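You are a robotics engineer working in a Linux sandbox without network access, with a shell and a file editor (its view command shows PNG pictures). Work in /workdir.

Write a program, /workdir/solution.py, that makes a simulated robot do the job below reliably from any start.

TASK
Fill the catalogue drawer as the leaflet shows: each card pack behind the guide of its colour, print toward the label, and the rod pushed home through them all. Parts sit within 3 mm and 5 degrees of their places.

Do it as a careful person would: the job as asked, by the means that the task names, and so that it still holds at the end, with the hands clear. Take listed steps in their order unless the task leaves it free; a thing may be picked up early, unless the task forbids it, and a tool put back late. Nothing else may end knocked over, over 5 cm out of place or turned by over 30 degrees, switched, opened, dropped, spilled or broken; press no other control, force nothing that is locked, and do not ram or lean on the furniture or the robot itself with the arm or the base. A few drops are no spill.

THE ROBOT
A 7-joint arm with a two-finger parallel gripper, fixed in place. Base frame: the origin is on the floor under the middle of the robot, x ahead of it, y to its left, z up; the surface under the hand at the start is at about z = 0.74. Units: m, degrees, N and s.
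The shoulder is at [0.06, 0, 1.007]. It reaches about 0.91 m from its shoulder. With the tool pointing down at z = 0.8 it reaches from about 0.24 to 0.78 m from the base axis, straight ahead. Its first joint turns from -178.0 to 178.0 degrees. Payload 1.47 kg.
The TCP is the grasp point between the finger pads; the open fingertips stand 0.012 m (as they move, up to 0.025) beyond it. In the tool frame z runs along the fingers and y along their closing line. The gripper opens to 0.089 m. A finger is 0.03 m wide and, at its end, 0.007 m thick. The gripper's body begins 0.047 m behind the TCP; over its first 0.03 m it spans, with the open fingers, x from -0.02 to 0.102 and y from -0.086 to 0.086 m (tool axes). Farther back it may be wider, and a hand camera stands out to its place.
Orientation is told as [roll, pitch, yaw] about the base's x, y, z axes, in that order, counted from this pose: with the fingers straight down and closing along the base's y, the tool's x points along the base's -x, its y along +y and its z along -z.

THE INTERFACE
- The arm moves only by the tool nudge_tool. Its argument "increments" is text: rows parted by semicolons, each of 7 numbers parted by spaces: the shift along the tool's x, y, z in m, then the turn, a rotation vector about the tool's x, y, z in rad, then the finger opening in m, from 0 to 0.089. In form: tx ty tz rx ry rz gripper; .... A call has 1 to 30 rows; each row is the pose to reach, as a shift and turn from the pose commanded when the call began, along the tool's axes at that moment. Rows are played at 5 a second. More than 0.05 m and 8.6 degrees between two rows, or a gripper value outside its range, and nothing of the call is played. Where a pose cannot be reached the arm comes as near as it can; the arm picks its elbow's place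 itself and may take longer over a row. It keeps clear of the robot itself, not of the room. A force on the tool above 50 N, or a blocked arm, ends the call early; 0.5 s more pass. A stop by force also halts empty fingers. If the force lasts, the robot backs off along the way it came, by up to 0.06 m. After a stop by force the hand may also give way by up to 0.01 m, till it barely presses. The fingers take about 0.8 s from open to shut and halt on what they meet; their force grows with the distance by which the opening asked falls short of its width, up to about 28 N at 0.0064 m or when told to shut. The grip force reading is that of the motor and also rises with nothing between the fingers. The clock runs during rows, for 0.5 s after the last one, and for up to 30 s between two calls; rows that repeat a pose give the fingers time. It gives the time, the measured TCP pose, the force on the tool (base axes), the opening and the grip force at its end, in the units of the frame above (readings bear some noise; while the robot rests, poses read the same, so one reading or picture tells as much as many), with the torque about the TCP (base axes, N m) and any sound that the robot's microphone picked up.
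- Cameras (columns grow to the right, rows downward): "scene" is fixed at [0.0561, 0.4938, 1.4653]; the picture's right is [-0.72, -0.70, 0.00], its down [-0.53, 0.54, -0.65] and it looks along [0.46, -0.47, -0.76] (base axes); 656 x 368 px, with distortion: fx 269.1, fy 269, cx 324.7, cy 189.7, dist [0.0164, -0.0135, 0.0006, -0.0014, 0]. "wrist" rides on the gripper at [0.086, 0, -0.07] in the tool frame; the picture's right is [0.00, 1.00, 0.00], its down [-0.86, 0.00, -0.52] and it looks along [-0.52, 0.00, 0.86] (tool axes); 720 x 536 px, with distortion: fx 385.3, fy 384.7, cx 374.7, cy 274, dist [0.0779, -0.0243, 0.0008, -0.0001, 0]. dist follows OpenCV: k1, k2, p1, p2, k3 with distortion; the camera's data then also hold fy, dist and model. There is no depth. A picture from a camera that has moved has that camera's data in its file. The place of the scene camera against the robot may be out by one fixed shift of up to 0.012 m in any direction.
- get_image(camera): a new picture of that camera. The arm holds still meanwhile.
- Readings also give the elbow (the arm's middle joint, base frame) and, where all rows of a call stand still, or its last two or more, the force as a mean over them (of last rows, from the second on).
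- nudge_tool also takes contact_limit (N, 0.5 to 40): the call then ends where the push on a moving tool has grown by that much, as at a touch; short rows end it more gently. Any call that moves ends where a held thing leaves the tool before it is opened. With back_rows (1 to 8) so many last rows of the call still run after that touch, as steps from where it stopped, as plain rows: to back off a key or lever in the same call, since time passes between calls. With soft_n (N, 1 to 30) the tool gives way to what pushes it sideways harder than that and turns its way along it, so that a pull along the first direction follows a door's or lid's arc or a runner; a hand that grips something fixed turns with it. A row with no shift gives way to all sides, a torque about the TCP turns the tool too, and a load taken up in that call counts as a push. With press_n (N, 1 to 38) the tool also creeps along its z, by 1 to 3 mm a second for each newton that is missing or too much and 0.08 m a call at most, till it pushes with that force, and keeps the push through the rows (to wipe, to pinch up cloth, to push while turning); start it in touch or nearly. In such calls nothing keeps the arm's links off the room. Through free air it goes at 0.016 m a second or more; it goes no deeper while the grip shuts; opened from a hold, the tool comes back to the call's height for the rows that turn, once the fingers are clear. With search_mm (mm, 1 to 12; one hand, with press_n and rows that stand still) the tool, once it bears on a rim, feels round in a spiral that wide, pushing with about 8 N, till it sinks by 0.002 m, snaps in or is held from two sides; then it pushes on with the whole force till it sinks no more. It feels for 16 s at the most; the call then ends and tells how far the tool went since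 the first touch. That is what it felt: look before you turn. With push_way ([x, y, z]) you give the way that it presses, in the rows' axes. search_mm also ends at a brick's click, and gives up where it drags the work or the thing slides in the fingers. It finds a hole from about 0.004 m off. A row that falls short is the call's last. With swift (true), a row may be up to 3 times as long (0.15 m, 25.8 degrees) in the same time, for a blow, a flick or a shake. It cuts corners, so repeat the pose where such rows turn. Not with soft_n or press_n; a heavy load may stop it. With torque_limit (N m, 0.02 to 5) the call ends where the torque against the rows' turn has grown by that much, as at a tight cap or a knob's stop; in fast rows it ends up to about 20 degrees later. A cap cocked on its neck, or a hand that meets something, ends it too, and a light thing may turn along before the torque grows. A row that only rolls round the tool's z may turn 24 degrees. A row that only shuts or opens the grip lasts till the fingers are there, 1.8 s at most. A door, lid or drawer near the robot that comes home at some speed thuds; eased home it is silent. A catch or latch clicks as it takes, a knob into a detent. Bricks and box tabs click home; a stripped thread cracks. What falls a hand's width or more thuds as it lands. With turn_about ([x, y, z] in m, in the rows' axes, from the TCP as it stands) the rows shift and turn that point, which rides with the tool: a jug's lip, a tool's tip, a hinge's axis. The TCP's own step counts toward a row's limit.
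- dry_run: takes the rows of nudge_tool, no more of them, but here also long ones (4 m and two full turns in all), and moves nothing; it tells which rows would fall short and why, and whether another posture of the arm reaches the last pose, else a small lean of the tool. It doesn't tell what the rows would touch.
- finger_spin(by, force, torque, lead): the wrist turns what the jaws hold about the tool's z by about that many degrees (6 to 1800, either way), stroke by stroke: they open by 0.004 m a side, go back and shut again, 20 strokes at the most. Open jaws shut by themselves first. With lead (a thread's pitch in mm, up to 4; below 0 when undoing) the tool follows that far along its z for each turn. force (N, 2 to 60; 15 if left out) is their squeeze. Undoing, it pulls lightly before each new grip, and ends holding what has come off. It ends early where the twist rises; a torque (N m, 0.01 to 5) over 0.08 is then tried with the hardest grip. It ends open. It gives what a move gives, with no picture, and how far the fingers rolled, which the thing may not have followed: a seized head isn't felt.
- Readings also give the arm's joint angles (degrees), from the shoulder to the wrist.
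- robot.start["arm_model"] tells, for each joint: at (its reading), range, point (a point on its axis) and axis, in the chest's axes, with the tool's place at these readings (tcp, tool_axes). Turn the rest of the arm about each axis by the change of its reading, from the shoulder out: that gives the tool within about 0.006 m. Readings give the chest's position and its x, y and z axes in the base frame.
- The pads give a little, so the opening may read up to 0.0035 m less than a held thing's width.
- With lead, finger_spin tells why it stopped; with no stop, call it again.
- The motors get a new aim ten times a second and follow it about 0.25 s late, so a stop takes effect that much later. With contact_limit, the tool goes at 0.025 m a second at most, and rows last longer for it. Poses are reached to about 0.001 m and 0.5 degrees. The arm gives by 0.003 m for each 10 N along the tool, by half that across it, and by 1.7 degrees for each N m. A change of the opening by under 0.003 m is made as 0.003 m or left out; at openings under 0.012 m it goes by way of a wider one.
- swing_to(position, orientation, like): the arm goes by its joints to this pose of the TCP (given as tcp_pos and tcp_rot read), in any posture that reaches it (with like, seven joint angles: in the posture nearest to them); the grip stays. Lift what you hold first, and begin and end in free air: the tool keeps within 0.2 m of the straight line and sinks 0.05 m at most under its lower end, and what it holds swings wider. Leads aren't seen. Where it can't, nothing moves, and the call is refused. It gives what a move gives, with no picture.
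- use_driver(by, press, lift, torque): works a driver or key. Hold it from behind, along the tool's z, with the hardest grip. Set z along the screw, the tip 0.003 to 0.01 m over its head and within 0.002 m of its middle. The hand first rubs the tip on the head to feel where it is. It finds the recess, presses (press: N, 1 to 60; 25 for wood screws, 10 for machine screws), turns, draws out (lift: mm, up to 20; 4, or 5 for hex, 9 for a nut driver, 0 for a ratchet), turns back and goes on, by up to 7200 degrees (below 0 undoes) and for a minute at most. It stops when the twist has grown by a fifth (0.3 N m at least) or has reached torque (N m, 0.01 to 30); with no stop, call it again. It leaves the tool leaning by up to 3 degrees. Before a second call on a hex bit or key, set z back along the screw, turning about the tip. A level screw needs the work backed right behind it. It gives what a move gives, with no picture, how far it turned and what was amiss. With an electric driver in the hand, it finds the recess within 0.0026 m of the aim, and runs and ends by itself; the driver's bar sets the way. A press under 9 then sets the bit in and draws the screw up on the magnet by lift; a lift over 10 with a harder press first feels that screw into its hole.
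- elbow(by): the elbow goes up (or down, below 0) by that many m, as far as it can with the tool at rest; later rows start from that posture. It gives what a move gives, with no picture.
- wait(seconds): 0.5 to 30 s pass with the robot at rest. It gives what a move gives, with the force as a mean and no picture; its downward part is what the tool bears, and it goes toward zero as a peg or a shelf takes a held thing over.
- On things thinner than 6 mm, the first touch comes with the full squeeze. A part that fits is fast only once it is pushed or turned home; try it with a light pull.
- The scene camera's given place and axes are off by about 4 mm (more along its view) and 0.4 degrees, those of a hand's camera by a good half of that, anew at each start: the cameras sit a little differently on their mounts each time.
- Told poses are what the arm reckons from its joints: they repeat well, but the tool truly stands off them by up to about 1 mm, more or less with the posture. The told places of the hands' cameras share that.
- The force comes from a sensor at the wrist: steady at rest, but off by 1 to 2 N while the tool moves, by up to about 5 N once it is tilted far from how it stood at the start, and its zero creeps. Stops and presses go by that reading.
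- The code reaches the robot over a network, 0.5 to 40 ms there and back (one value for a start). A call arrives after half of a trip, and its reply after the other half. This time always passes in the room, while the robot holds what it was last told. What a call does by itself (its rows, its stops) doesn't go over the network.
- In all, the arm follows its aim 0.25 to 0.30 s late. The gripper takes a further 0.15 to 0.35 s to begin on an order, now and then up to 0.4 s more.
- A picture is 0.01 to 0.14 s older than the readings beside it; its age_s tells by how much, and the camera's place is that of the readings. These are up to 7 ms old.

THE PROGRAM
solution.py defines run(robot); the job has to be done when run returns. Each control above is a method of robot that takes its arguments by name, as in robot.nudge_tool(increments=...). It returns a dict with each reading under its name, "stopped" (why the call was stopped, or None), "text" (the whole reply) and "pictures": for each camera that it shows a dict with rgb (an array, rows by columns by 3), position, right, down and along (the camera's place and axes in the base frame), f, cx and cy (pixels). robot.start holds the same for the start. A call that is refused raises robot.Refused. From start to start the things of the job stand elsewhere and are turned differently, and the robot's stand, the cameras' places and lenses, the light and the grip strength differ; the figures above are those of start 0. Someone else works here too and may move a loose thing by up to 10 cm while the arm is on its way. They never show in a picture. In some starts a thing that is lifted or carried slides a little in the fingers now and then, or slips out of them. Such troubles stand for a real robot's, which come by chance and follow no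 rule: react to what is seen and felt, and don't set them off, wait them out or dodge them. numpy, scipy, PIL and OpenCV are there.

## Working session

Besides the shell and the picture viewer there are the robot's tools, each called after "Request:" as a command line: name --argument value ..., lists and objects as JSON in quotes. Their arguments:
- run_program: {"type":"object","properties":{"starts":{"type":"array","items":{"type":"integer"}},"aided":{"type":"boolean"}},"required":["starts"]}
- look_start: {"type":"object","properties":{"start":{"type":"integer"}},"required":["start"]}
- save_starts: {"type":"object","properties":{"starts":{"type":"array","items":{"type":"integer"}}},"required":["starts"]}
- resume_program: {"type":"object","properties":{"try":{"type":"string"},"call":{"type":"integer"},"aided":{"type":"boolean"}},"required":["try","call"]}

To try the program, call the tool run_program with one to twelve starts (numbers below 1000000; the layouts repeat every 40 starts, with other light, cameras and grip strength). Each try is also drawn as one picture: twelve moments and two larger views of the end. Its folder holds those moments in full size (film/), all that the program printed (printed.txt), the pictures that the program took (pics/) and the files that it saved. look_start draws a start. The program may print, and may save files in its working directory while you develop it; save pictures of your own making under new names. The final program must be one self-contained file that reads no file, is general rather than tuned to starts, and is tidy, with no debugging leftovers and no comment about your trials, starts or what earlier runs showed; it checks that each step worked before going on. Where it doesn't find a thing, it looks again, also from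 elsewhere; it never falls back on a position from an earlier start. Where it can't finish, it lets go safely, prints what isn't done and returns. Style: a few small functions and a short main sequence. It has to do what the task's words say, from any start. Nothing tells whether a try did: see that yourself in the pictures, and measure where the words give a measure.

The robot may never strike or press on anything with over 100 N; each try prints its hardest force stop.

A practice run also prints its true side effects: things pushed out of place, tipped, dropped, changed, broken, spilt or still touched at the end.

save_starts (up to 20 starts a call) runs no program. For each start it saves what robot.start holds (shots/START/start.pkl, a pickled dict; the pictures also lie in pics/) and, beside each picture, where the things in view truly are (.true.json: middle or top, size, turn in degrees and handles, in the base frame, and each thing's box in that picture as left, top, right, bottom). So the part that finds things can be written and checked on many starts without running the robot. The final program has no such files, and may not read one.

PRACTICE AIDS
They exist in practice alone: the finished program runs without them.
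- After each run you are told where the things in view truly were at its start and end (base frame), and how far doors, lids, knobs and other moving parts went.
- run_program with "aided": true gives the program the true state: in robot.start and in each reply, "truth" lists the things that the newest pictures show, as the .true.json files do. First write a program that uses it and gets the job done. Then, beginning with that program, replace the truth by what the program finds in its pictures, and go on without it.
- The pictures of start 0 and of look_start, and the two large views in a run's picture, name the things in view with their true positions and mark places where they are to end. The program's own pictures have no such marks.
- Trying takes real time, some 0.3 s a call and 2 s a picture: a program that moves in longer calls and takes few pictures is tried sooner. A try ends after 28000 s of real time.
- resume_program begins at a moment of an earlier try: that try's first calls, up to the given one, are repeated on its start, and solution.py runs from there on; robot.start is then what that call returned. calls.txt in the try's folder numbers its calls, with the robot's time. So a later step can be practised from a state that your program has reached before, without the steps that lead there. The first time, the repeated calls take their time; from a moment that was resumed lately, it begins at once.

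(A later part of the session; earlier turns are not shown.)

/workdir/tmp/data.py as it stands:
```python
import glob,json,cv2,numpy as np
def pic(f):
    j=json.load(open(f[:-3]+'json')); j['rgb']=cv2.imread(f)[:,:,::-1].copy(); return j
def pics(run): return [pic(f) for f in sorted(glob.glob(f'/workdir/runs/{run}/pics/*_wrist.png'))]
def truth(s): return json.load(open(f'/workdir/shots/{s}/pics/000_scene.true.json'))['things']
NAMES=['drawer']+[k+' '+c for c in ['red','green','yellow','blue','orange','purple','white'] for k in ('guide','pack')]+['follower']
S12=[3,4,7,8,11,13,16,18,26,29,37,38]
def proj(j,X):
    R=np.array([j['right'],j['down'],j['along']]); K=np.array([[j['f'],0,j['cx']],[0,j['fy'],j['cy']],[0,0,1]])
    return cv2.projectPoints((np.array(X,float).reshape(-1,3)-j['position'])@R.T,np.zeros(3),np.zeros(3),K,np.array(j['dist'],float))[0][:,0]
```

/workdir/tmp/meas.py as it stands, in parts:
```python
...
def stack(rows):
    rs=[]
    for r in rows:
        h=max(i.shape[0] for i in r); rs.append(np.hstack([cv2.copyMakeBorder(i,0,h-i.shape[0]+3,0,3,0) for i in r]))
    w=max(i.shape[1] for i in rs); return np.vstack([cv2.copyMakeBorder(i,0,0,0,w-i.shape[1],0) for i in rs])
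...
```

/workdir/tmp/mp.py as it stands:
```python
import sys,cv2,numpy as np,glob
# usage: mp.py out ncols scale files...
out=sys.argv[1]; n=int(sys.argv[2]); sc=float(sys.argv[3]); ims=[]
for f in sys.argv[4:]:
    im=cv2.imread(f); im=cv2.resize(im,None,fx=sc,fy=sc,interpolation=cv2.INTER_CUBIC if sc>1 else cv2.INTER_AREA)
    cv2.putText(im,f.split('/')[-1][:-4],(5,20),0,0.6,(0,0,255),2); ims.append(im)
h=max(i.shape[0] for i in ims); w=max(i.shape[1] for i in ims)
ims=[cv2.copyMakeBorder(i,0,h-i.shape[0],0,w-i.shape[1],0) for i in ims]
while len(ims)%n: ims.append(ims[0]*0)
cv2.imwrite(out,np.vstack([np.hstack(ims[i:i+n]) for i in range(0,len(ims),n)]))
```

View /workdir/tmp/a.png

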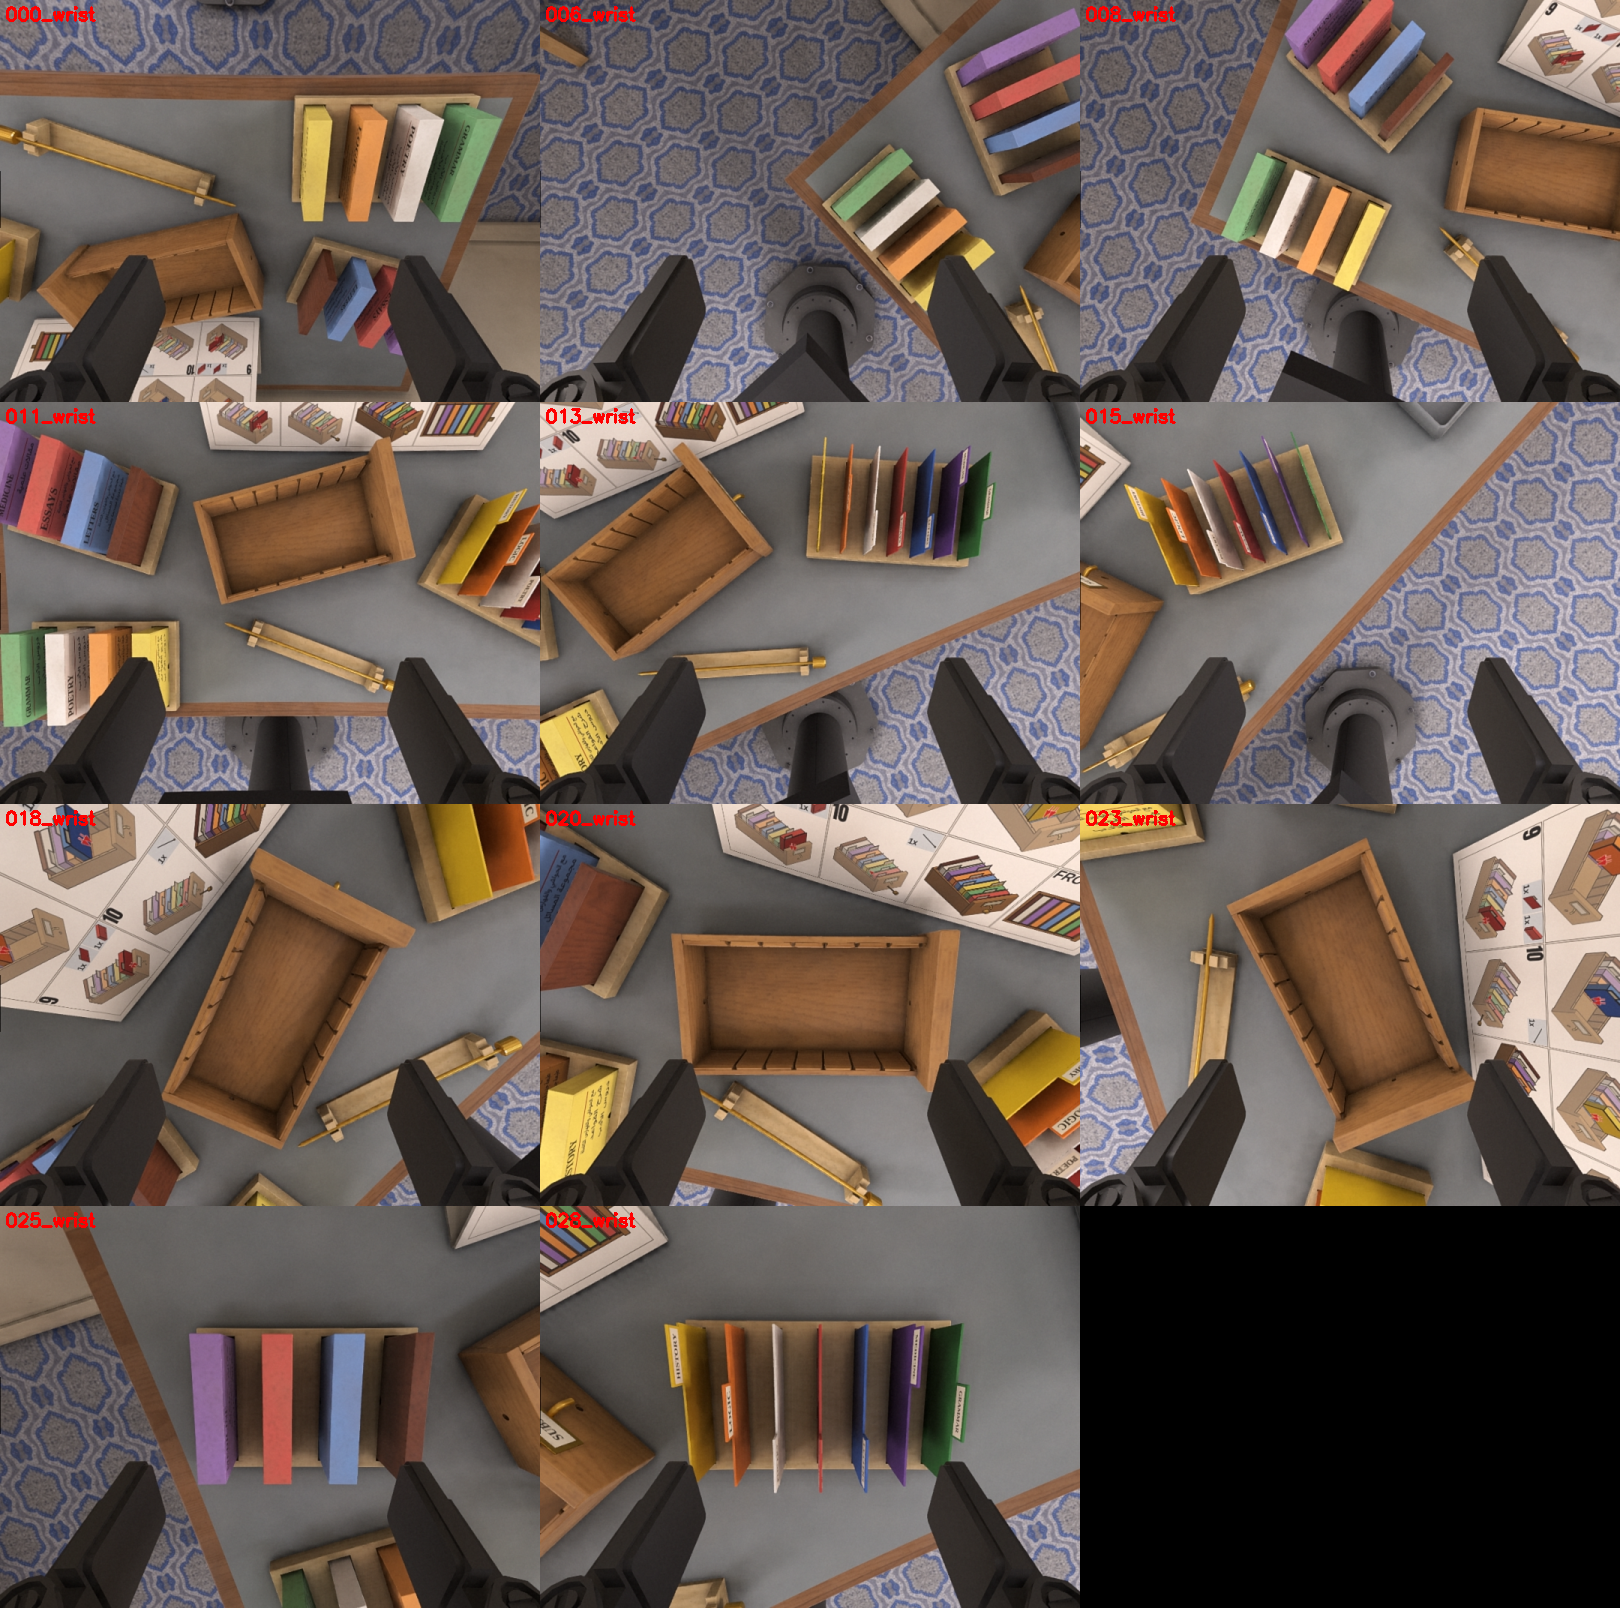

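```bash
mkdir -p /workdir/src; cd /workdir/src; cat > a_core.py <<'EOF'
import cv2
import numpy as np
from scipy import fft
from scipy.optimize import linear_sum_assignment
from scipy.spatial.transform import Rotation

# Lengths are in mm and angles in degrees. A box is (x0, x1, y0, y1, z0, z1) in its thing's frame.
TABLE = 740.0
DRAWER = [(-144.5, -134, -73.5, 73.5, 0, 66), (-134, 108, 67.5, 73.5, 0, 66), (-134, 108, -73.5, -67.5, 0, 66),
          (108, 126, -78, 78, 0, 94), (-134, 108, -67.5, 67.5, 0, 14)]
RIBS = [(-134, 108, 63.5, 67.5, 14, 62), (-134, 108, -67.5, -63.5, 14, 62)]
PACK = [(-12, 12, -62.5, 62.5, 0, 75)]
FOLLOWER = [(-7, 7, -62.5, 62.5, 0, 78)]
GUIDE = [(-1, 1, -67, 67, 0, 75)]


# ---------------------------------------------------------------- geometry

def pose(x=0.0, y=0.0, z=0.0, roll=0.0, pitch=0.0, yaw=0.0):
    matrix = np.eye(4)
    matrix[:3, :3] = Rotation.from_euler('xyz', [roll, pitch, yaw], degrees=True).as_matrix()
    matrix[:3, 3] = x, y, z
    return matrix


def inv(matrix):
    return np.linalg.inv(matrix)


def apply(matrix, points):
    return np.asarray(points, float) @ matrix[:3, :3].T + matrix[:3, 3]


def yaw_of(matrix):
    return np.degrees(np.arctan2(matrix[1, 0], matrix[0, 0]))


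def inside(boxes, points, margin=0.0):
    boxes, points = np.asarray(boxes, float), points[..., None, :]
    return ((points > boxes[:, ::2] - margin) & (points < boxes[:, 1::2] + margin)).all(-1).any(-1)


def hidden(boxes, points, eye):
    """Tells which of the points the boxes hide from the eye."""
    boxes = np.asarray(boxes, float)
    ray = (points - eye)[:, None] + 1e-9
    low, high = (boxes[:, ::2] + 0.05 - eye) / ray, (boxes[:, 1::2] - 0.05 - eye) / ray
    enter, leave = np.minimum(low, high).max(-1), np.maximum(low, high).min(-1)
    return ((enter < leave) & (enter < 1) & (leave > 0)).any(-1)


def outline(boxes, step=3.0):
    """Points along the outer edges of a body made of boxes, and the direction of the edge at each."""
    points, directions = [], []
    for box in np.reshape(boxes, (-1, 3, 2)).astype(float):
        for a, b, c in ((0, 1, 2), (1, 2, 0), (2, 0, 1)):
            count = max(int((box[a, 1] - box[a, 0]) / step), 1)
            edge = np.zeros((2, 2, count, 3))
            edge[..., a] = np.linspace(*box[a], 2 * count + 1)[1::2]
            edge[..., b], edge[..., c] = box[b][:, None, None], box[c][:, None]
            edge, axes = edge.reshape(-1, 3), np.eye(3)
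            filled = sum(inside(boxes, edge + 0.2 * (i * axes[b] + j * axes[c])) for i in (-1, 1) for j in (-1, 1))
            points.append(edge[filled == 1])
            directions.append(np.tile(axes[a], (len(points[-1]), 1)))
    return np.vstack(points), np.vstack(directions)


class Thing:
    """A rigid thing: its boxes, and its pose on the table or on the thing that carries it."""

    def __init__(self, name, boxes, place, carrier=None, unseen=()):
        self.name, self.boxes, self.place, self.carrier = name, list(boxes), place, carrier
        self.solid = self.boxes + list(unseen)

    @property
    def pose(self):
        return self.place if self.carrier is None else self.carrier.pose @ self.place

    def move_to(self, target):
        self.place = target if self.carrier is None else inv(self.carrier.pose) @ target


# ---------------------------------------------------------------- vision

class View:
    """A picture of the wrist camera. The mount is the camera's error on the hand, shared by all views."""

    def __init__(self, picture, mount, opening=89.0):
        self.rgb = cv2.GaussianBlur(np.sqrt(picture['rgb'].astype(np.float32) / 255), (0, 0), 0.8)
        self.told = np.eye(4)
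        self.told[:3] = np.column_stack([picture['right'], picture['down'], picture['along'],
                                         1000 * np.array(picture['position'])])
        self.lens, self.mount = picture, mount
        self.free = np.zeros(self.rgb.shape[:2], np.uint8)
        self.free[4:-4, 4:-4] = 1
        for side in (-1, 1):
            inner, outer = side * (opening / 2 - 3), side * (opening / 2 + 14)
            corners = [(x, y, z) for x in (-18, 18) for y, z in
                       ((inner, 28 - 0.0018 * opening ** 2), (outer, 28 - 0.0018 * opening ** 2),
                        (inner, -35), (outer + side * 22, -35))]
            pixels = self.pixels(apply(inv(pose(86, 0, -70) @ pose(pitch=-31.1) @ pose(yaw=90)), corners))
            cv2.fillConvexPoly(self.free, cv2.convexHull(pixels.astype(np.int32)), 0)

    @property
    def pose(self):
        return self.told @ pose(*self.mount)

    def pixels(self, local):
        k1, k2, p1, p2, _ = self.lens['dist']
        x, y = (np.clip(local[..., i] / np.maximum(local[..., 2], 1), -1.5, 1.5) for i in (0, 1))
        r = x * x + y * y
        radial = 1 + k1 * r + k2 * r * r
        return np.stack([(x * radial + 2 * p1 * x * y + p2 * (r + 2 * x * x)) * self.lens['f'] + self.lens['cx'],
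                         (y * radial + 2 * p2 * x * y + p1 * (r + 2 * y * y)) * self.lens['fy'] + self.lens['cy']], -1)

    def project(self, points):
        return self.pixels(apply(inv(self.pose), points))

    def sample(self, pixels, image=None):
        image = self.rgb if image is None else image
        grid = np.float32(pixels if pixels.ndim == 3 else pixels[None])
        values = cv2.remap(image, grid[..., 0], grid[..., 1], cv2.INTER_LINEAR)
        return values if pixels.ndim == 3 else values[0]

    def sees(self, points, things):
        seen = self.sample(self.project(points), self.free) > 0
        for thing in things:
            back = inv(thing.pose)
            seen[seen] = ~hidden(thing.solid, apply(back, points[seen]), apply(back, self.pose[:3, 3]))
        return seen


def match_edges(view, points, directions, reach):
    """For points on expected edges: the pixel of the nearby edge in the picture, the normal, and its strength."""
    pixels = view.project(points)
    along = view.project(points + directions) - pixels
    along /= np.linalg.norm(along, axis=1, keepdims=True) + 1e-9
    normal = along[:, ::-1] * [1, -1]
    offsets = np.arange(-reach - 1, reach + 1.1, 0.5)
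    line = pixels[:, None] + offsets[:, None] * normal[:, None]
    profile = sum(view.sample(line + shift * along[:, None]) for shift in (-2, -1, 0, 1, 2)) / 5
    slope = np.linalg.norm(profile[:, 2:] - profile[:, :-2], axis=2)
    before, middle, after = slope[:, :-2], slope[:, 1:-1], slope[:, 2:]
    peaks = np.where((middle >= before) & (middle > after), middle, 0)
    best = np.arange(len(points)), np.argmax(np.sqrt(peaks) / (1 + (offsets[2:-2] / reach) ** 2), axis=1)
    between = 0.25 * (before - after)[best] / np.minimum((before - 2 * middle + after)[best], -1e-6)
    found = pixels + (offsets[2:-2][best[1]] + np.clip(between, -0.25, 0.25))[:, None] * normal
    return found, normal, peaks[best]


def fit(thing, views, things, freedom, reaches=(6, 4, 3, 2, 2), calibrate=False):
    """Moves a thing, with what it carries, until its edges lie on those in the views.

    freedom is how far each of its six coordinates may be off. Returns the share of edges that were found."""
    start, mount = thing.pose, views[0].mount
    edges = [(inv(start) @ t.pose, *outline(t.boxes)) for t in things if t is thing or t.carrier is thing]
    points = np.vstack([apply(place, p) for place, p, _ in edges])
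    directions = np.vstack([d @ place[:3, :3].T for place, _, d in edges])
    spread = np.r_[freedom, np.array([3, 3, 3, 0.3, 0.3, 0.3]) * calibrate]
    free, state, mount_before = np.flatnonzero(spread), np.zeros(12), mount.copy()

    def errors(values):
        frame, camera = start @ pose(*values[:6]), pose(*(mount_before + values[6:]))
        return np.concatenate([((view.pixels(apply(inv(view.told @ camera) @ frame, p)) - found) * normal).sum(1)
                               for view, p, found, normal, _ in matches])

    for reach in reaches:
        matches, frame = [], thing.pose
        for view in views:
            seen = view.sees(apply(frame, points), things)
            if seen.any():
                matches.append((view, points[seen], *match_edges(
                    view, apply(frame, points[seen]), directions[seen] @ frame[:3, :3].T, reach)))
        if sum(len(match[1]) for match in matches) < 20:
            return 0.0
        strength = np.concatenate([match[4] for match in matches])
        for _ in range(3):
            error = errors(state)
            jacobian = np.column_stack([(errors(state + 0.01 * np.eye(12)[i]) - error) / 0.01 for i in free])
            weight = 0.2 * np.minimum(strength / 0.04, 1) ** 2 / (1 + (error / (0.3 * reach)) ** 2) ** 2
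            state[free] -= np.linalg.solve(jacobian.T @ (weight[:, None] * jacobian) + np.diag(spread[free] ** -2.0),
                                           jacobian.T @ (weight * error) + state[free] / spread[free] ** 2)
        thing.move_to(start @ pose(*state[:6]))
        mount[:] = mount_before + state[6:]
    return np.mean((np.abs(errors(state)) < 1) & (strength > 0.015))
EOF
sed -i 's/        seen = self.sample(self.project(points), self.free) > 0/        seen = self.sample(self.project(points), self.free) > 0/' a_core.py
cat > /workdir/tmp/dbg.py <<'EOF'
import sys; sys.path.insert(0,'/workdir/src'); sys.path.insert(0,'/workdir/tmp')
from a_core import *
from data import *
import data
np.set_printoptions(precision=2,suppress=True,linewidth=170)
def draw(v,things,only=None,s=2,mask=True):
    im=cv2.resize(v.lens['rgb'][:,:,::-1],None,fx=s,fy=s,interpolation=cv2.INTER_CUBIC).copy()
    for t in (only or things):
        p,d=outline(t.boxes); P=apply(t.pose,p); ok=v.sees(P,things)
        for x,y in v.project(P[ok]): cv2.circle(im,(int(((x+.5)*s-.5)*16),int(((y+.5)*s-.5)*16)),12,(0,255,0),-1,cv2.LINE_AA,4)
    if mask:
        c,_=cv2.findContours(v.free,cv2.RETR_LIST,cv2.CHAIN_APPROX_SIMPLE); cv2.drawContours(im,[(k*s).astype(np.int32) for k in c],-1,(255,0,255),1)
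    return im
def tpose(t,z=TABLE): return pose(t['centre'][0]*1e3,t['centre'][1]*1e3,z,yaw=t['yaw'])
EOF
cat > /workdir/tmp/t1.py <<'EOF'
from dbg import *
import time
for s in S12:
    P=pics(f'008_start{s}'); mount=np.zeros(6); V=[View(p,mount) for p in P]
    t=truth(s)[0]; d=Thing('drawer',DRAWER,tpose(t),unseen=RIBS); t0=time.time()
    q=fit(d,V[6:9],[d],(5,5,0.5,0,0,3),reaches=(12,10,8,6,4,3,2,2),calibrate=True)
    e=inv(tpose(t))@d.pose
    out=[]
    for v in V[6:9]+V[2:5]:
        d2=Thing('d',DRAWER,d.pose,unseen=RIBS); q2=fit(d2,[v],[d2],(5,5,0,0,0,3),reaches=(3,2,2)); e2=inv(d.pose)@d2.pose; out+=[e2[0,3],e2[1,3]]
    print(s,round(q,2),e[:3,3],round(yaw_of(e),2),mount,np.array(out),round(time.time()-t0,1))
    if s==3: cv2.imwrite('a.png',np.vstack([draw(V[6],[d]),draw(V[7],[d])]))
EOF
cd /workdir/tmp; python t1.py
```

```text
3 0.84 [-0.8  -0.02  0.04] -0.44 [ 1.51 -0.58  1.24 -0.05  0.13 -0.  ] [ 0.01  0.03  0.04 -0.06 -0.05  0.03  1.22 -0.52  0.19 -0.35 -0.02  0.74] 0.2
4 0.73 [ 0.45 -0.1  -0.05] -0.11 [-0.69  0.49 -1.82  0.15  0.07  0.02] [-0.1  -0.04  0.02  0.11  0.04 -0.06 -0.58  0.74 -0.47 -0.64  0.35 -1.4 ] 0.2
7 0.78 [ 0.83 -0.16 -0.08] -0.43 [ 1.89 -2.28 -3.56  0.19 -0.   -0.03] [-0.1   0.01  0.19  0.04 -0.38 -0.04 -0.29  0.13 -0.76 -0.04 -0.07  0.46] 0.2
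8 0.84 [-1.55  0.06  0.03] 0.21 [ 0.86 -1.92  0.68 -0.    0.07  0.01] [-0.23 -0.03  0.08  0.15  0.04 -0.08 -0.7   0.61 -0.13  0.09  0.22 -0.42] 0.2
11 0.75 [-0.23 -0.67  0.18] -0.29 [-0.26  0.08  6.74  0.09 -0.06 -0.01] [-0.   -0.02 -0.05 -0.08  0.    0.02 -0.73 -0.44 -0.05  0.61  0.8   1.06] 0.2
13 0.82 [-1.31 -0.64  0.01] 0.17 [ 0.65 -1.45  0.16  0.29  0.06  0.  ] [-0.01 -0.12 -0.18  0.34  0.09 -0.03  0.25 -0.4   0.63 -0.44  0.95 -0.28] 0.2
16 0.82 [-0.98 -0.89  0.05] -0.43 [-1.5  -1.82  1.46 -0.01  0.03  0.02] [ 0.05  0.04 -0.09 -0.14 -0.04  0.12 -0.03 -0.55 -0.17  0.03 -0.74  0.84] 0.2
18 0.75 [ 0.79 -0.72  0.  ] -0.1 [-0.38 -1.71 -0.13 -0.08 -0.06 -0.03] [-0.32 -0.06  0.72  0.14  0.13 -0.1   0.38 -1.51  0.2  -0.92 -0.34 -0.98] 0.2
26 0.79 [-0.99  0.11 -0.05] -0.47 [ 1.57  0.04 -1.9  -0.04  0.15  0.02] [ 0.11  0.03 -0.16 -0.16  0.01  0.09  0.2  -0.11 -0.27  0.55  0.54 -0.34] 0.2
29 0.78 [-0.48  0.   -0.03] 0.46 [ 0.09 -1.01 -1.52  0.22 -0.01 -0.  ] [ 0.05  0.08  0.09 -0.44 -0.64  0.08  0.09 -0.33  0.19 -0.31  1.09  0.14] 0.2
37 0.84 [-0.41 -0.87  0.09] -0.2 [ 1.71  0.5   3.25  0.05  0.03 -0.01] [-0.01 -0.06 -0.02  0.07  0.03 -0.02  1.17 -0.18  1.95 -0.42  1.91 -0.94] 0.2
38 0.84 [-0.51 -0.52  0.03] 0.49 [-2.55 -0.74  0.95  0.06 -0.    0.04] [ 0.07  0.02 -0.12 -0.11 -0.01  0.03 -1.38 -0.34 -1.65  0.31 -0.5   0.93] 0.2
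```

View /workdir/tmp/a.png

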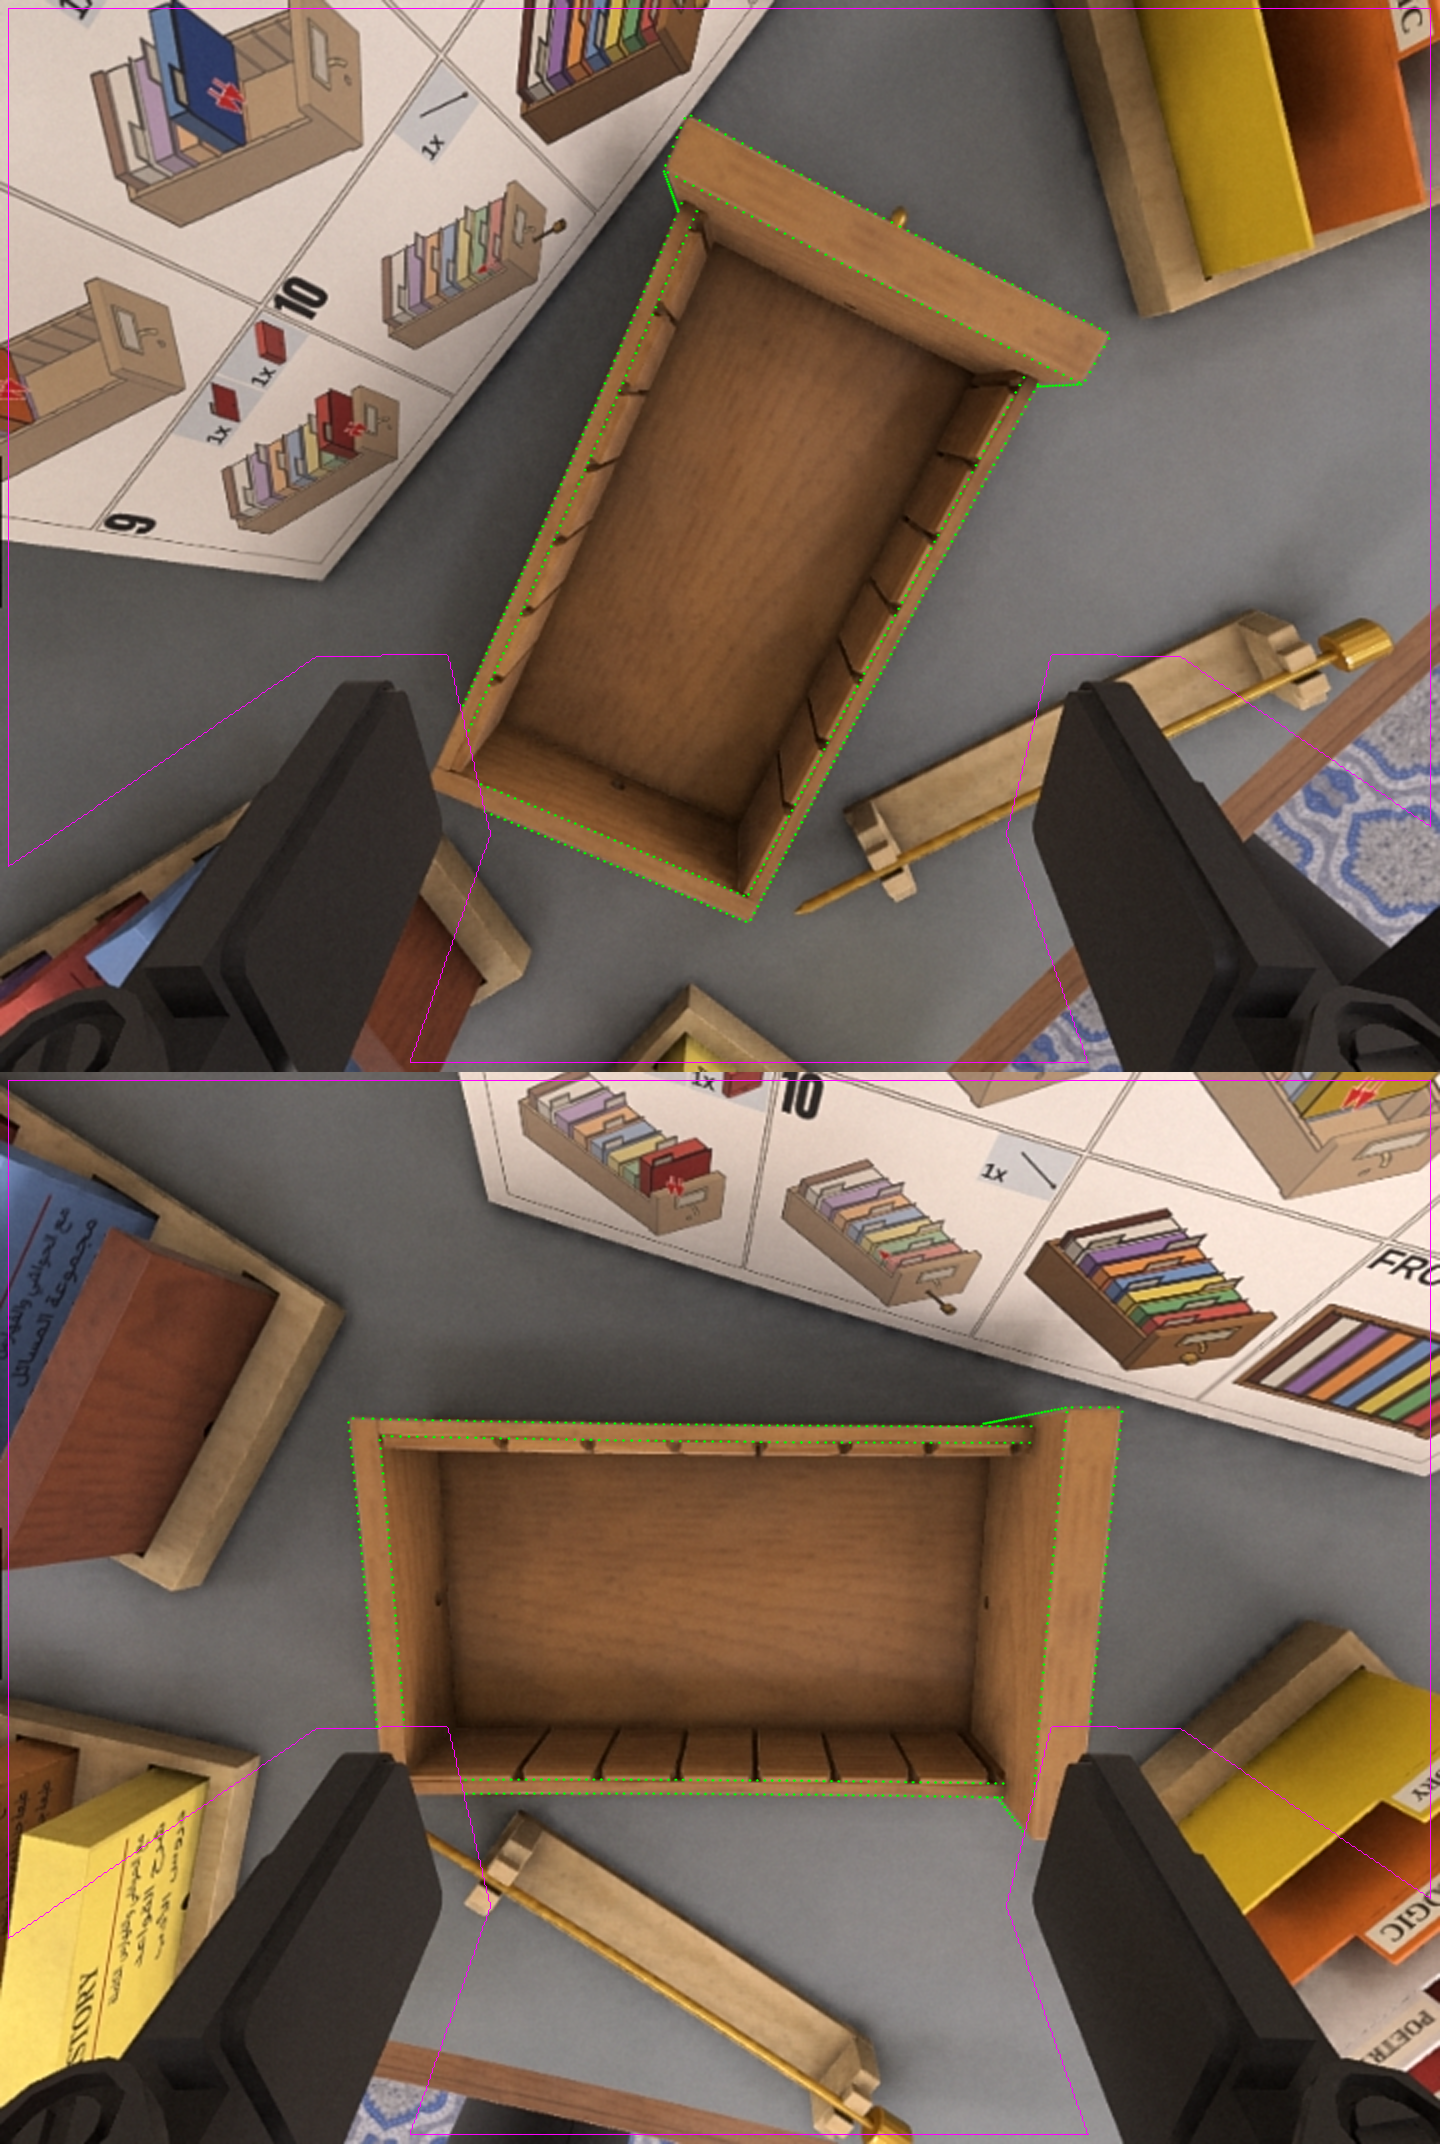

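```bash
cd /workdir; python - <<'EOF'
import json,glob,collections
D=collections.defaultdict(list)
for f in glob.glob('shots/*/pics/*.true.json'):
    for t in json.load(open(f))['things']:
        D[t['name']].append((f.split('/')[1],t))
for k,v in D.items():
    print(k,len(v),collections.Counter((tuple(t['size']),tuple(t['foot_top_z'])) for _,t in v).most_common(4), set(kk for _,t in v for kk in t))
for k in D:
    if k not in ('catalogue drawer','guide card','card pack','follower block'):
        print(k,[(s,t['centre'][:2],t['yaw']) for s,t in D[k]][:12])
EOF
python tmp/mp.py tmp/a.png 2 1.3 runs/008_start3/pics/028_wrist.png runs/008_start3/pics/025_wrist.png runs/008_start3/pics/013_wrist.png runs/008_start4/pics/013_wrist.png
```

```text
catalogue drawer 80 [(((0.289, 0.156, 0.094), (0.74, 0.834)), 80)] {'box', 'tilt', 'centre', 'foot_top_z', 'name', 'yaw', 'size'}
guide card 560 [(((0.002, 0.134, 0.094), (0.746, 0.84)), 560)] {'box', 'tilt', 'centre', 'foot_top_z', 'name', 'yaw', 'size'}
card pack 560 [(((0.024, 0.125, 0.075), (0.746, 0.821)), 560)] {'box', 'tilt', 'centre', 'foot_top_z', 'name', 'yaw', 'size'}
follower block 80 [(((0.014, 0.125, 0.078), (0.746, 0.824)), 80)] {'box', 'tilt', 'centre', 'foot_top_z', 'name', 'yaw', 'size'}
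```

View /workdir/tmp/a.png

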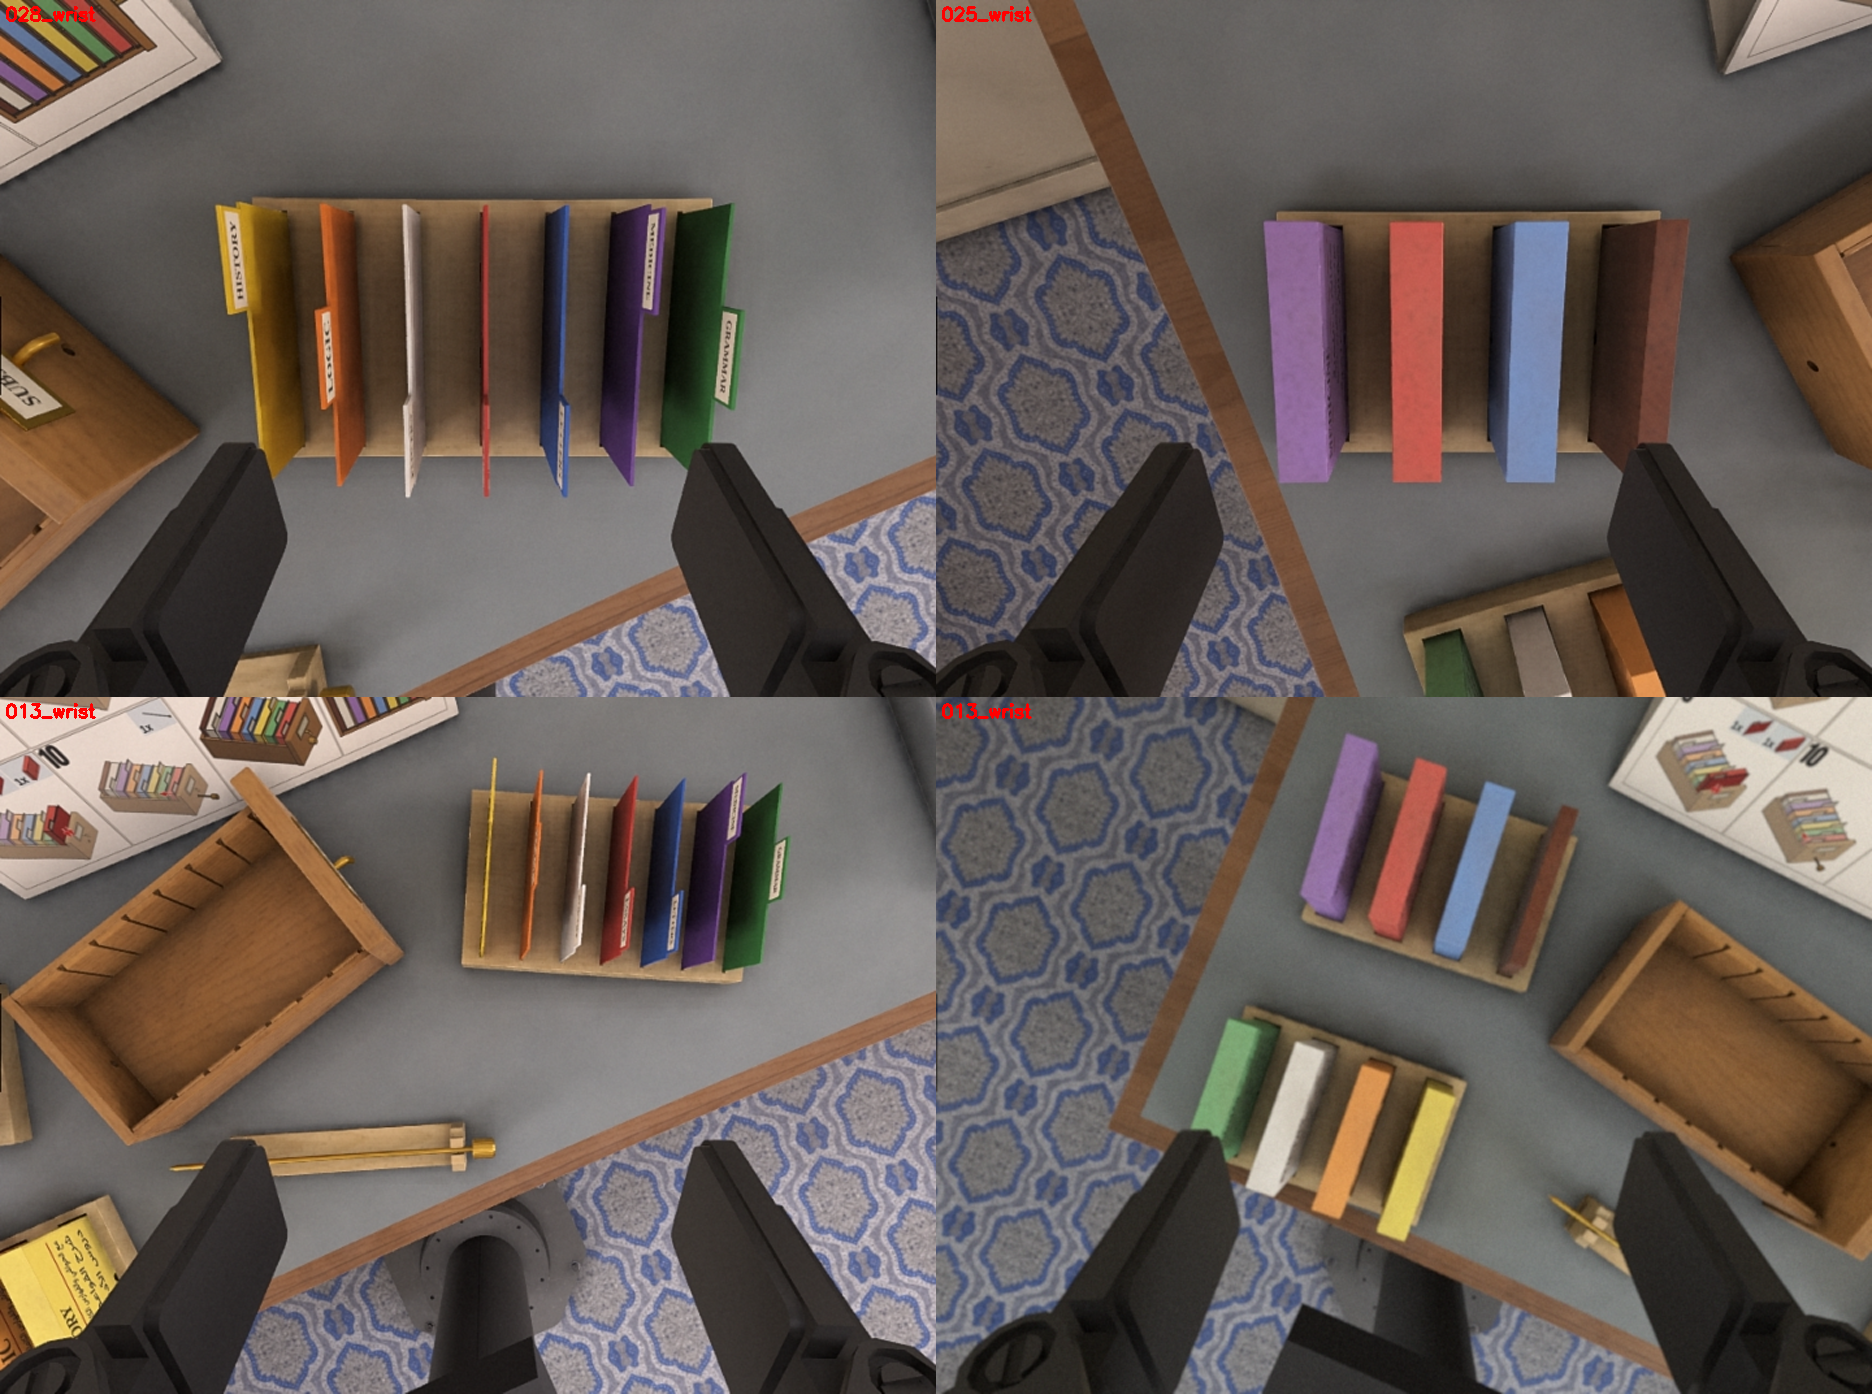

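```bash
cd /workdir/tmp; cat > t2.py <<'EOF'
from dbg import *
from scipy.optimize import minimize
import pickle
TAB=dict(white=-42,purple=42,orange=0,blue=-42,yellow=42,green=0,red=-42)
def guide(c): return GUIDE+[(-1,1,TAB[c]-22.5,TAB[c]+22.5,75,94)]
W={}
for s in S12:
    P=pics(f'008_start{s}'); mount=np.zeros(6); V=[View(p,mount) for p in P]; T=dict(zip(NAMES,truth(s)))
    d=Thing('drawer',DRAWER,tpose(T['drawer']),unseen=RIBS)
    fit(d,V[1:9],[d],(5,5,0.5,0,0,3),reaches=(12,10,8,6,4,3,2,2),calibrate=True)
    things=[d]; racks=[]
    for names,box in ((['guide '+c for c in TAB],(-125,125,-75,75,0,26)),(['pack yellow','pack orange','pack white','pack green'],(-107,107,-72,72,0,18)),(['follower','pack blue','pack red','pack purple'],(-107,107,-72,72,0,18))):
        c=np.mean([T[n]['centre'] for n in names],0); r=Thing('rack',[box],tpose(dict(centre=c,yaw=T[names[0]]['yaw']))); things.append(r); racks.append(r)
        for n in names:
            t=Thing(n,guide(n[6:]) if n[0]=='g' else PACK if n[0]=='p' else FOLLOWER,np.eye(4),r); t.move_to(tpose(T[n],746)); things.append(t)
    for r in racks: q=fit(r,V,things,(3,3,0,0,0,2),reaches=(3,2,2))
    out=[]
    for t in things:
        if t.carrier:
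            q=fit(t,V,things,(2,2,1,0,1.5,1),reaches=(3,2,2)); e=inv(tpose(T[t.name],746))@t.pose
            if s in (3,4): print(t.name,round(q,2),e[:3,3],Rotation.from_matrix(e[:3,:3]).as_euler('xyz',True),t.place[:3,3])
    for r in racks:
        G=[cv2.magnitude(*[np.linalg.norm(cv2.Sobel(v.rgb,-1,*o),axis=2) for o in ((1,0),(0,1))]) for v in V]
        p0,_=outline(r.boxes); b0=np.array(r.boxes[0],float); u=(p0-b0[::2])/(b0[1::2]-b0[::2]); ok=[v.sees(apply(r.pose,p0),things)&(p0[:,2]>b0[5]-.1) for v in V]
        def cost(x):
            b=np.r_[x[:4],0,x[4]]; p=apply(r.pose,b[::2]+u*(b[1::2]-b[::2])); return -sum(np.sqrt(v.sample(v.project(p[o]),g)).sum() for v,g,o in zip(V,G,ok) if o.any())
        print(s,minimize(cost,b0[[0,1,2,3,5]],method='Nelder-Mead',options=dict(initial_simplex=b0[[0,1,2,3,5]]+np.vstack([np.zeros(5),2*np.eye(5)]),xatol=.05,fatol=.5)).x,end=' ')
    print(mount); W[s]=(mount,things)
pickle.dump(W,open('W.pkl','wb'))
EOF
python t2.py
```

```text
guide white 0.84 [-0.7  -0.21  0.44] [0.   1.23 0.14] [-37.01  -0.48   6.44]
guide purple 0.66 [-0.2  -0.27 -0.39] [ 0.    0.35 -0.03] [71.74  0.14  5.61]
guide orange 0.74 [-1.17 -0.2  -0.29] [-0.    0.79  0.19] [-72.83   0.06   5.71]
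guide blue 0.84 [-0.42  0.51  0.52] [-0.    0.78  0.1 ] [35.74  0.1   6.52]
guide yellow 0.83 [-0.27 -0.26  1.26] [-0.    0.68  0.02] [-108.16    0.07    7.26]
guide green 0.73 [-0.66 -0.29 -0.64] [-0.    0.47  0.17] [107.51   0.05   5.36]
guide red 0.86 [-0.33  0.29  0.33] [-0.    0.79  0.23] [-0.4  -0.05  6.33]
pack yellow 0.88 [-0.07 -0.21  0.31] [0.   0.14 0.01] [83.86 -0.07  6.31]
pack orange 0.88 [-0.01 -0.07  0.29] [ 0.    0.06 -0.01] [27.93  0.03  6.29]
pack white 0.91 [ 0.   -0.09  0.41] [ 0.    0.04 -0.16] [-28.06  -0.03   6.41]
pack green 0.87 [ 0.05 -0.12  0.44] [ 0.    0.01 -0.13] [-84.01  -0.1    6.44]
follower 0.85 [-0.24  0.31  0.12] [-0.    0.35 -0.09] [83.56  0.05  6.12]
pack blue 0.94 [-0.29  0.21  0.1 ] [-0.    0.18  0.02] [27.85 -0.29  6.1 ]
pack red 0.93 [ 0.03 -0.29 -0.25] [-0.   -0.14  0.02] [-27.8   -0.07   5.75]
pack purple 0.89 [ 0.08  0.29 -0.38] [-0.    0.26  0.1 ] [-84.36  -0.03   5.62]
3 [-125.9   123.94  -75.8    75.07   25.14] 3 [-108.62  108.51  -72.21   72.1    17.64] 3 [-107.63  108.19  -72.61   72.28   17.53] [ 1.26 -0.85  1.48 -0.08  0.17 -0.12]
guide white 0.62 [-0.51 -0.16  0.2 ] [0.   0.5  0.38] [-36.5    0.18   6.2 ]
guide purple 0.69 [ 1.    0.3  -0.07] [0.   0.08 0.41] [72.36  0.18  5.93]
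guide orange 0.71 [-0.83  0.28  0.34] [-0.    1.05  0.17] [-73.17   0.01   6.34]
guide blue 0.71 [ 0.05 -0.14  0.17] [0.   0.43 0.19] [35.9   0.28  6.17]
guide yellow 0.72 [-0.49 -0.46  0.43] [-0.    1.19  0.11] [-109.32   -0.36    6.43]
guide green 0.66 [ 1.02 -0.05 -0.37] [ 0.   -0.36  0.03] [108.72   0.44   5.63]
guide red 0.69 [-0.24  0.18  0.32] [0.   0.77 0.13] [-0.73 -0.01  6.32]
pack yellow 0.86 [0.25 0.23 0.37] [ 0.   -0.18  0.07] [83.92  0.02  6.37]
pack orange 0.77 [0.6  0.57 0.39] [ 0.   -0.12 -0.09] [28.04  0.27  6.39]
pack white 0.77 [0.06 0.69 0.33] [-0.   -0.37 -0.09] [-27.72   0.2    6.33]
pack green 0.81 [ 0.22 -0.14  0.28] [ 0.   -0.2  -0.18] [-83.69   0.28   6.28]
follower 0.77 [ 0.31  0.45 -0.06] [0.   0.17 0.48] [83.83  0.64  5.94]
pack blue 0.88 [ 0.67 -0.42  0.4 ] [0.   0.05 0.31] [27.86 -0.06  6.4 ]
pack red 0.9 [0.08 0.37 0.36] [0.   0.09 0.33] [-28.16  -0.22   6.36]
pack purple 0.83 [-0.03  0.03  0.09] [0.   0.45 0.39] [-84.59  -0.4    6.09]
4 [-126.1   122.74  -75.49   75.38   25.07] 4 [-109.32  107.33  -71.93   72.86   19.17] 4 [-109.63  107.52  -72.97   72.4    16.23] [-1.2   1.1  -1.85  0.26  0.17 -0.19]
7 [-126.63  123.75  -76.12   75.16   24.18] 7 [-108.18  109.09  -72.99   72.06   17.69] 7 [-108.07  108.34  -72.51   72.27   17.22] [ 1.69 -2.3  -3.58  0.17  0.03 -0.01]
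8 [-126.72  123.48  -75.03   74.88   25.83] 8 [-108.31  108.56  -71.8    72.21   18.  ] 8 [-108.22  108.28  -72.17   71.93   17.66] [ 0.93 -2.57  0.53 -0.12  0.05  0.18]
11 [-126.95  125.75  -76.28   74.84   25.88] 11 [-107.38  109.64  -71.83   73.12   19.34] 11 [-107.61  108.67  -72.86   71.74   18.46] [-0.55  0.26  7.02  0.15 -0.01  0.22]
13 [-126.83  122.56  -75.31   75.17   25.09] 13 [-109.72  107.94  -71.77   72.47   17.88] 13 [-107.94  107.78  -72.41   71.84   18.42] [ 1.49 -0.89  0.5   0.4  -0.09 -0.05]
16 [-128.51  127.77  -75.06   74.94   26.27] 16 [-107.01  108.21  -72.69   71.74   17.25] 16 [-108.58  108.46  -72.25   72.62   17.63] [-2.54 -1.91  1.6   0.    0.22 -0.01]
18 [-126.92  123.36  -75.35   75.38   24.88] 18 [-110.66  111.73  -71.68   72.28   18.74] 18 [-111.16  108.15  -72.88   71.05   17.54] [ 0.21 -3.21 -0.57 -0.36 -0.16  0.05]
26 [-126.27  123.95  -75.55   75.05   25.8 ] 26 [-106.85  108.15  -72.9    72.05   17.19] 26 [-107.87  107.96  -72.38   72.32   17.26] [ 1.66 -0.09 -1.98 -0.06  0.14 -0.03]
29 [-125.5   124.77  -75.52   75.09   25.63] 29 [-108.52  108.11  -73.06   72.28   17.07] 29 [-108.99  107.39  -72.92   72.77   16.82] [ 0.16 -0.44 -1.75  0.39  0.1   0.16]
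37 [-126.74  123.8   -75.86   74.92   25.59] 37 [-107.85  111.69  -71.46   72.5    18.52] 37 [-108.48  107.57  -72.68   72.42   17.26] [ 3.03  0.56  3.24  0.05 -0.21 -0.3 ]
38 [-127.39  121.41  -75.47   75.2    24.38] 38 [-108.73  108.13  -72.56   72.02   17.72] 38 [-108.77  107.54  -72.35   72.28   17.23] [-3.09 -0.99  1.    0.03  0.09  0.29]
```

```bash
cd /workdir; python tmp/mp.py tmp/a.png 3 0.9 runs/008_start11/pics/0{00,11,13}_wrist.png $(ls runs/008_start18/pics/*_wrist.png | sed -n '4p;7p;9p') $(ls runs/008_start37/pics/*_wrist.png | sed -n '2p;3p;4p') 2>&1 | tail -1; ls runs/008_start11/pics | grep png; grep -l leaflet runs/*/printed.txt runs/*/* 2>/dev/null | head
```

```text
000_scene.png
000_wrist.png
006_wrist.png
008_wrist.png
011_wrist.png
013_wrist.png
015_wrist.png
018_wrist.png
020_wrist.png
023_wrist.png
025_wrist.png
028_wrist.png
```

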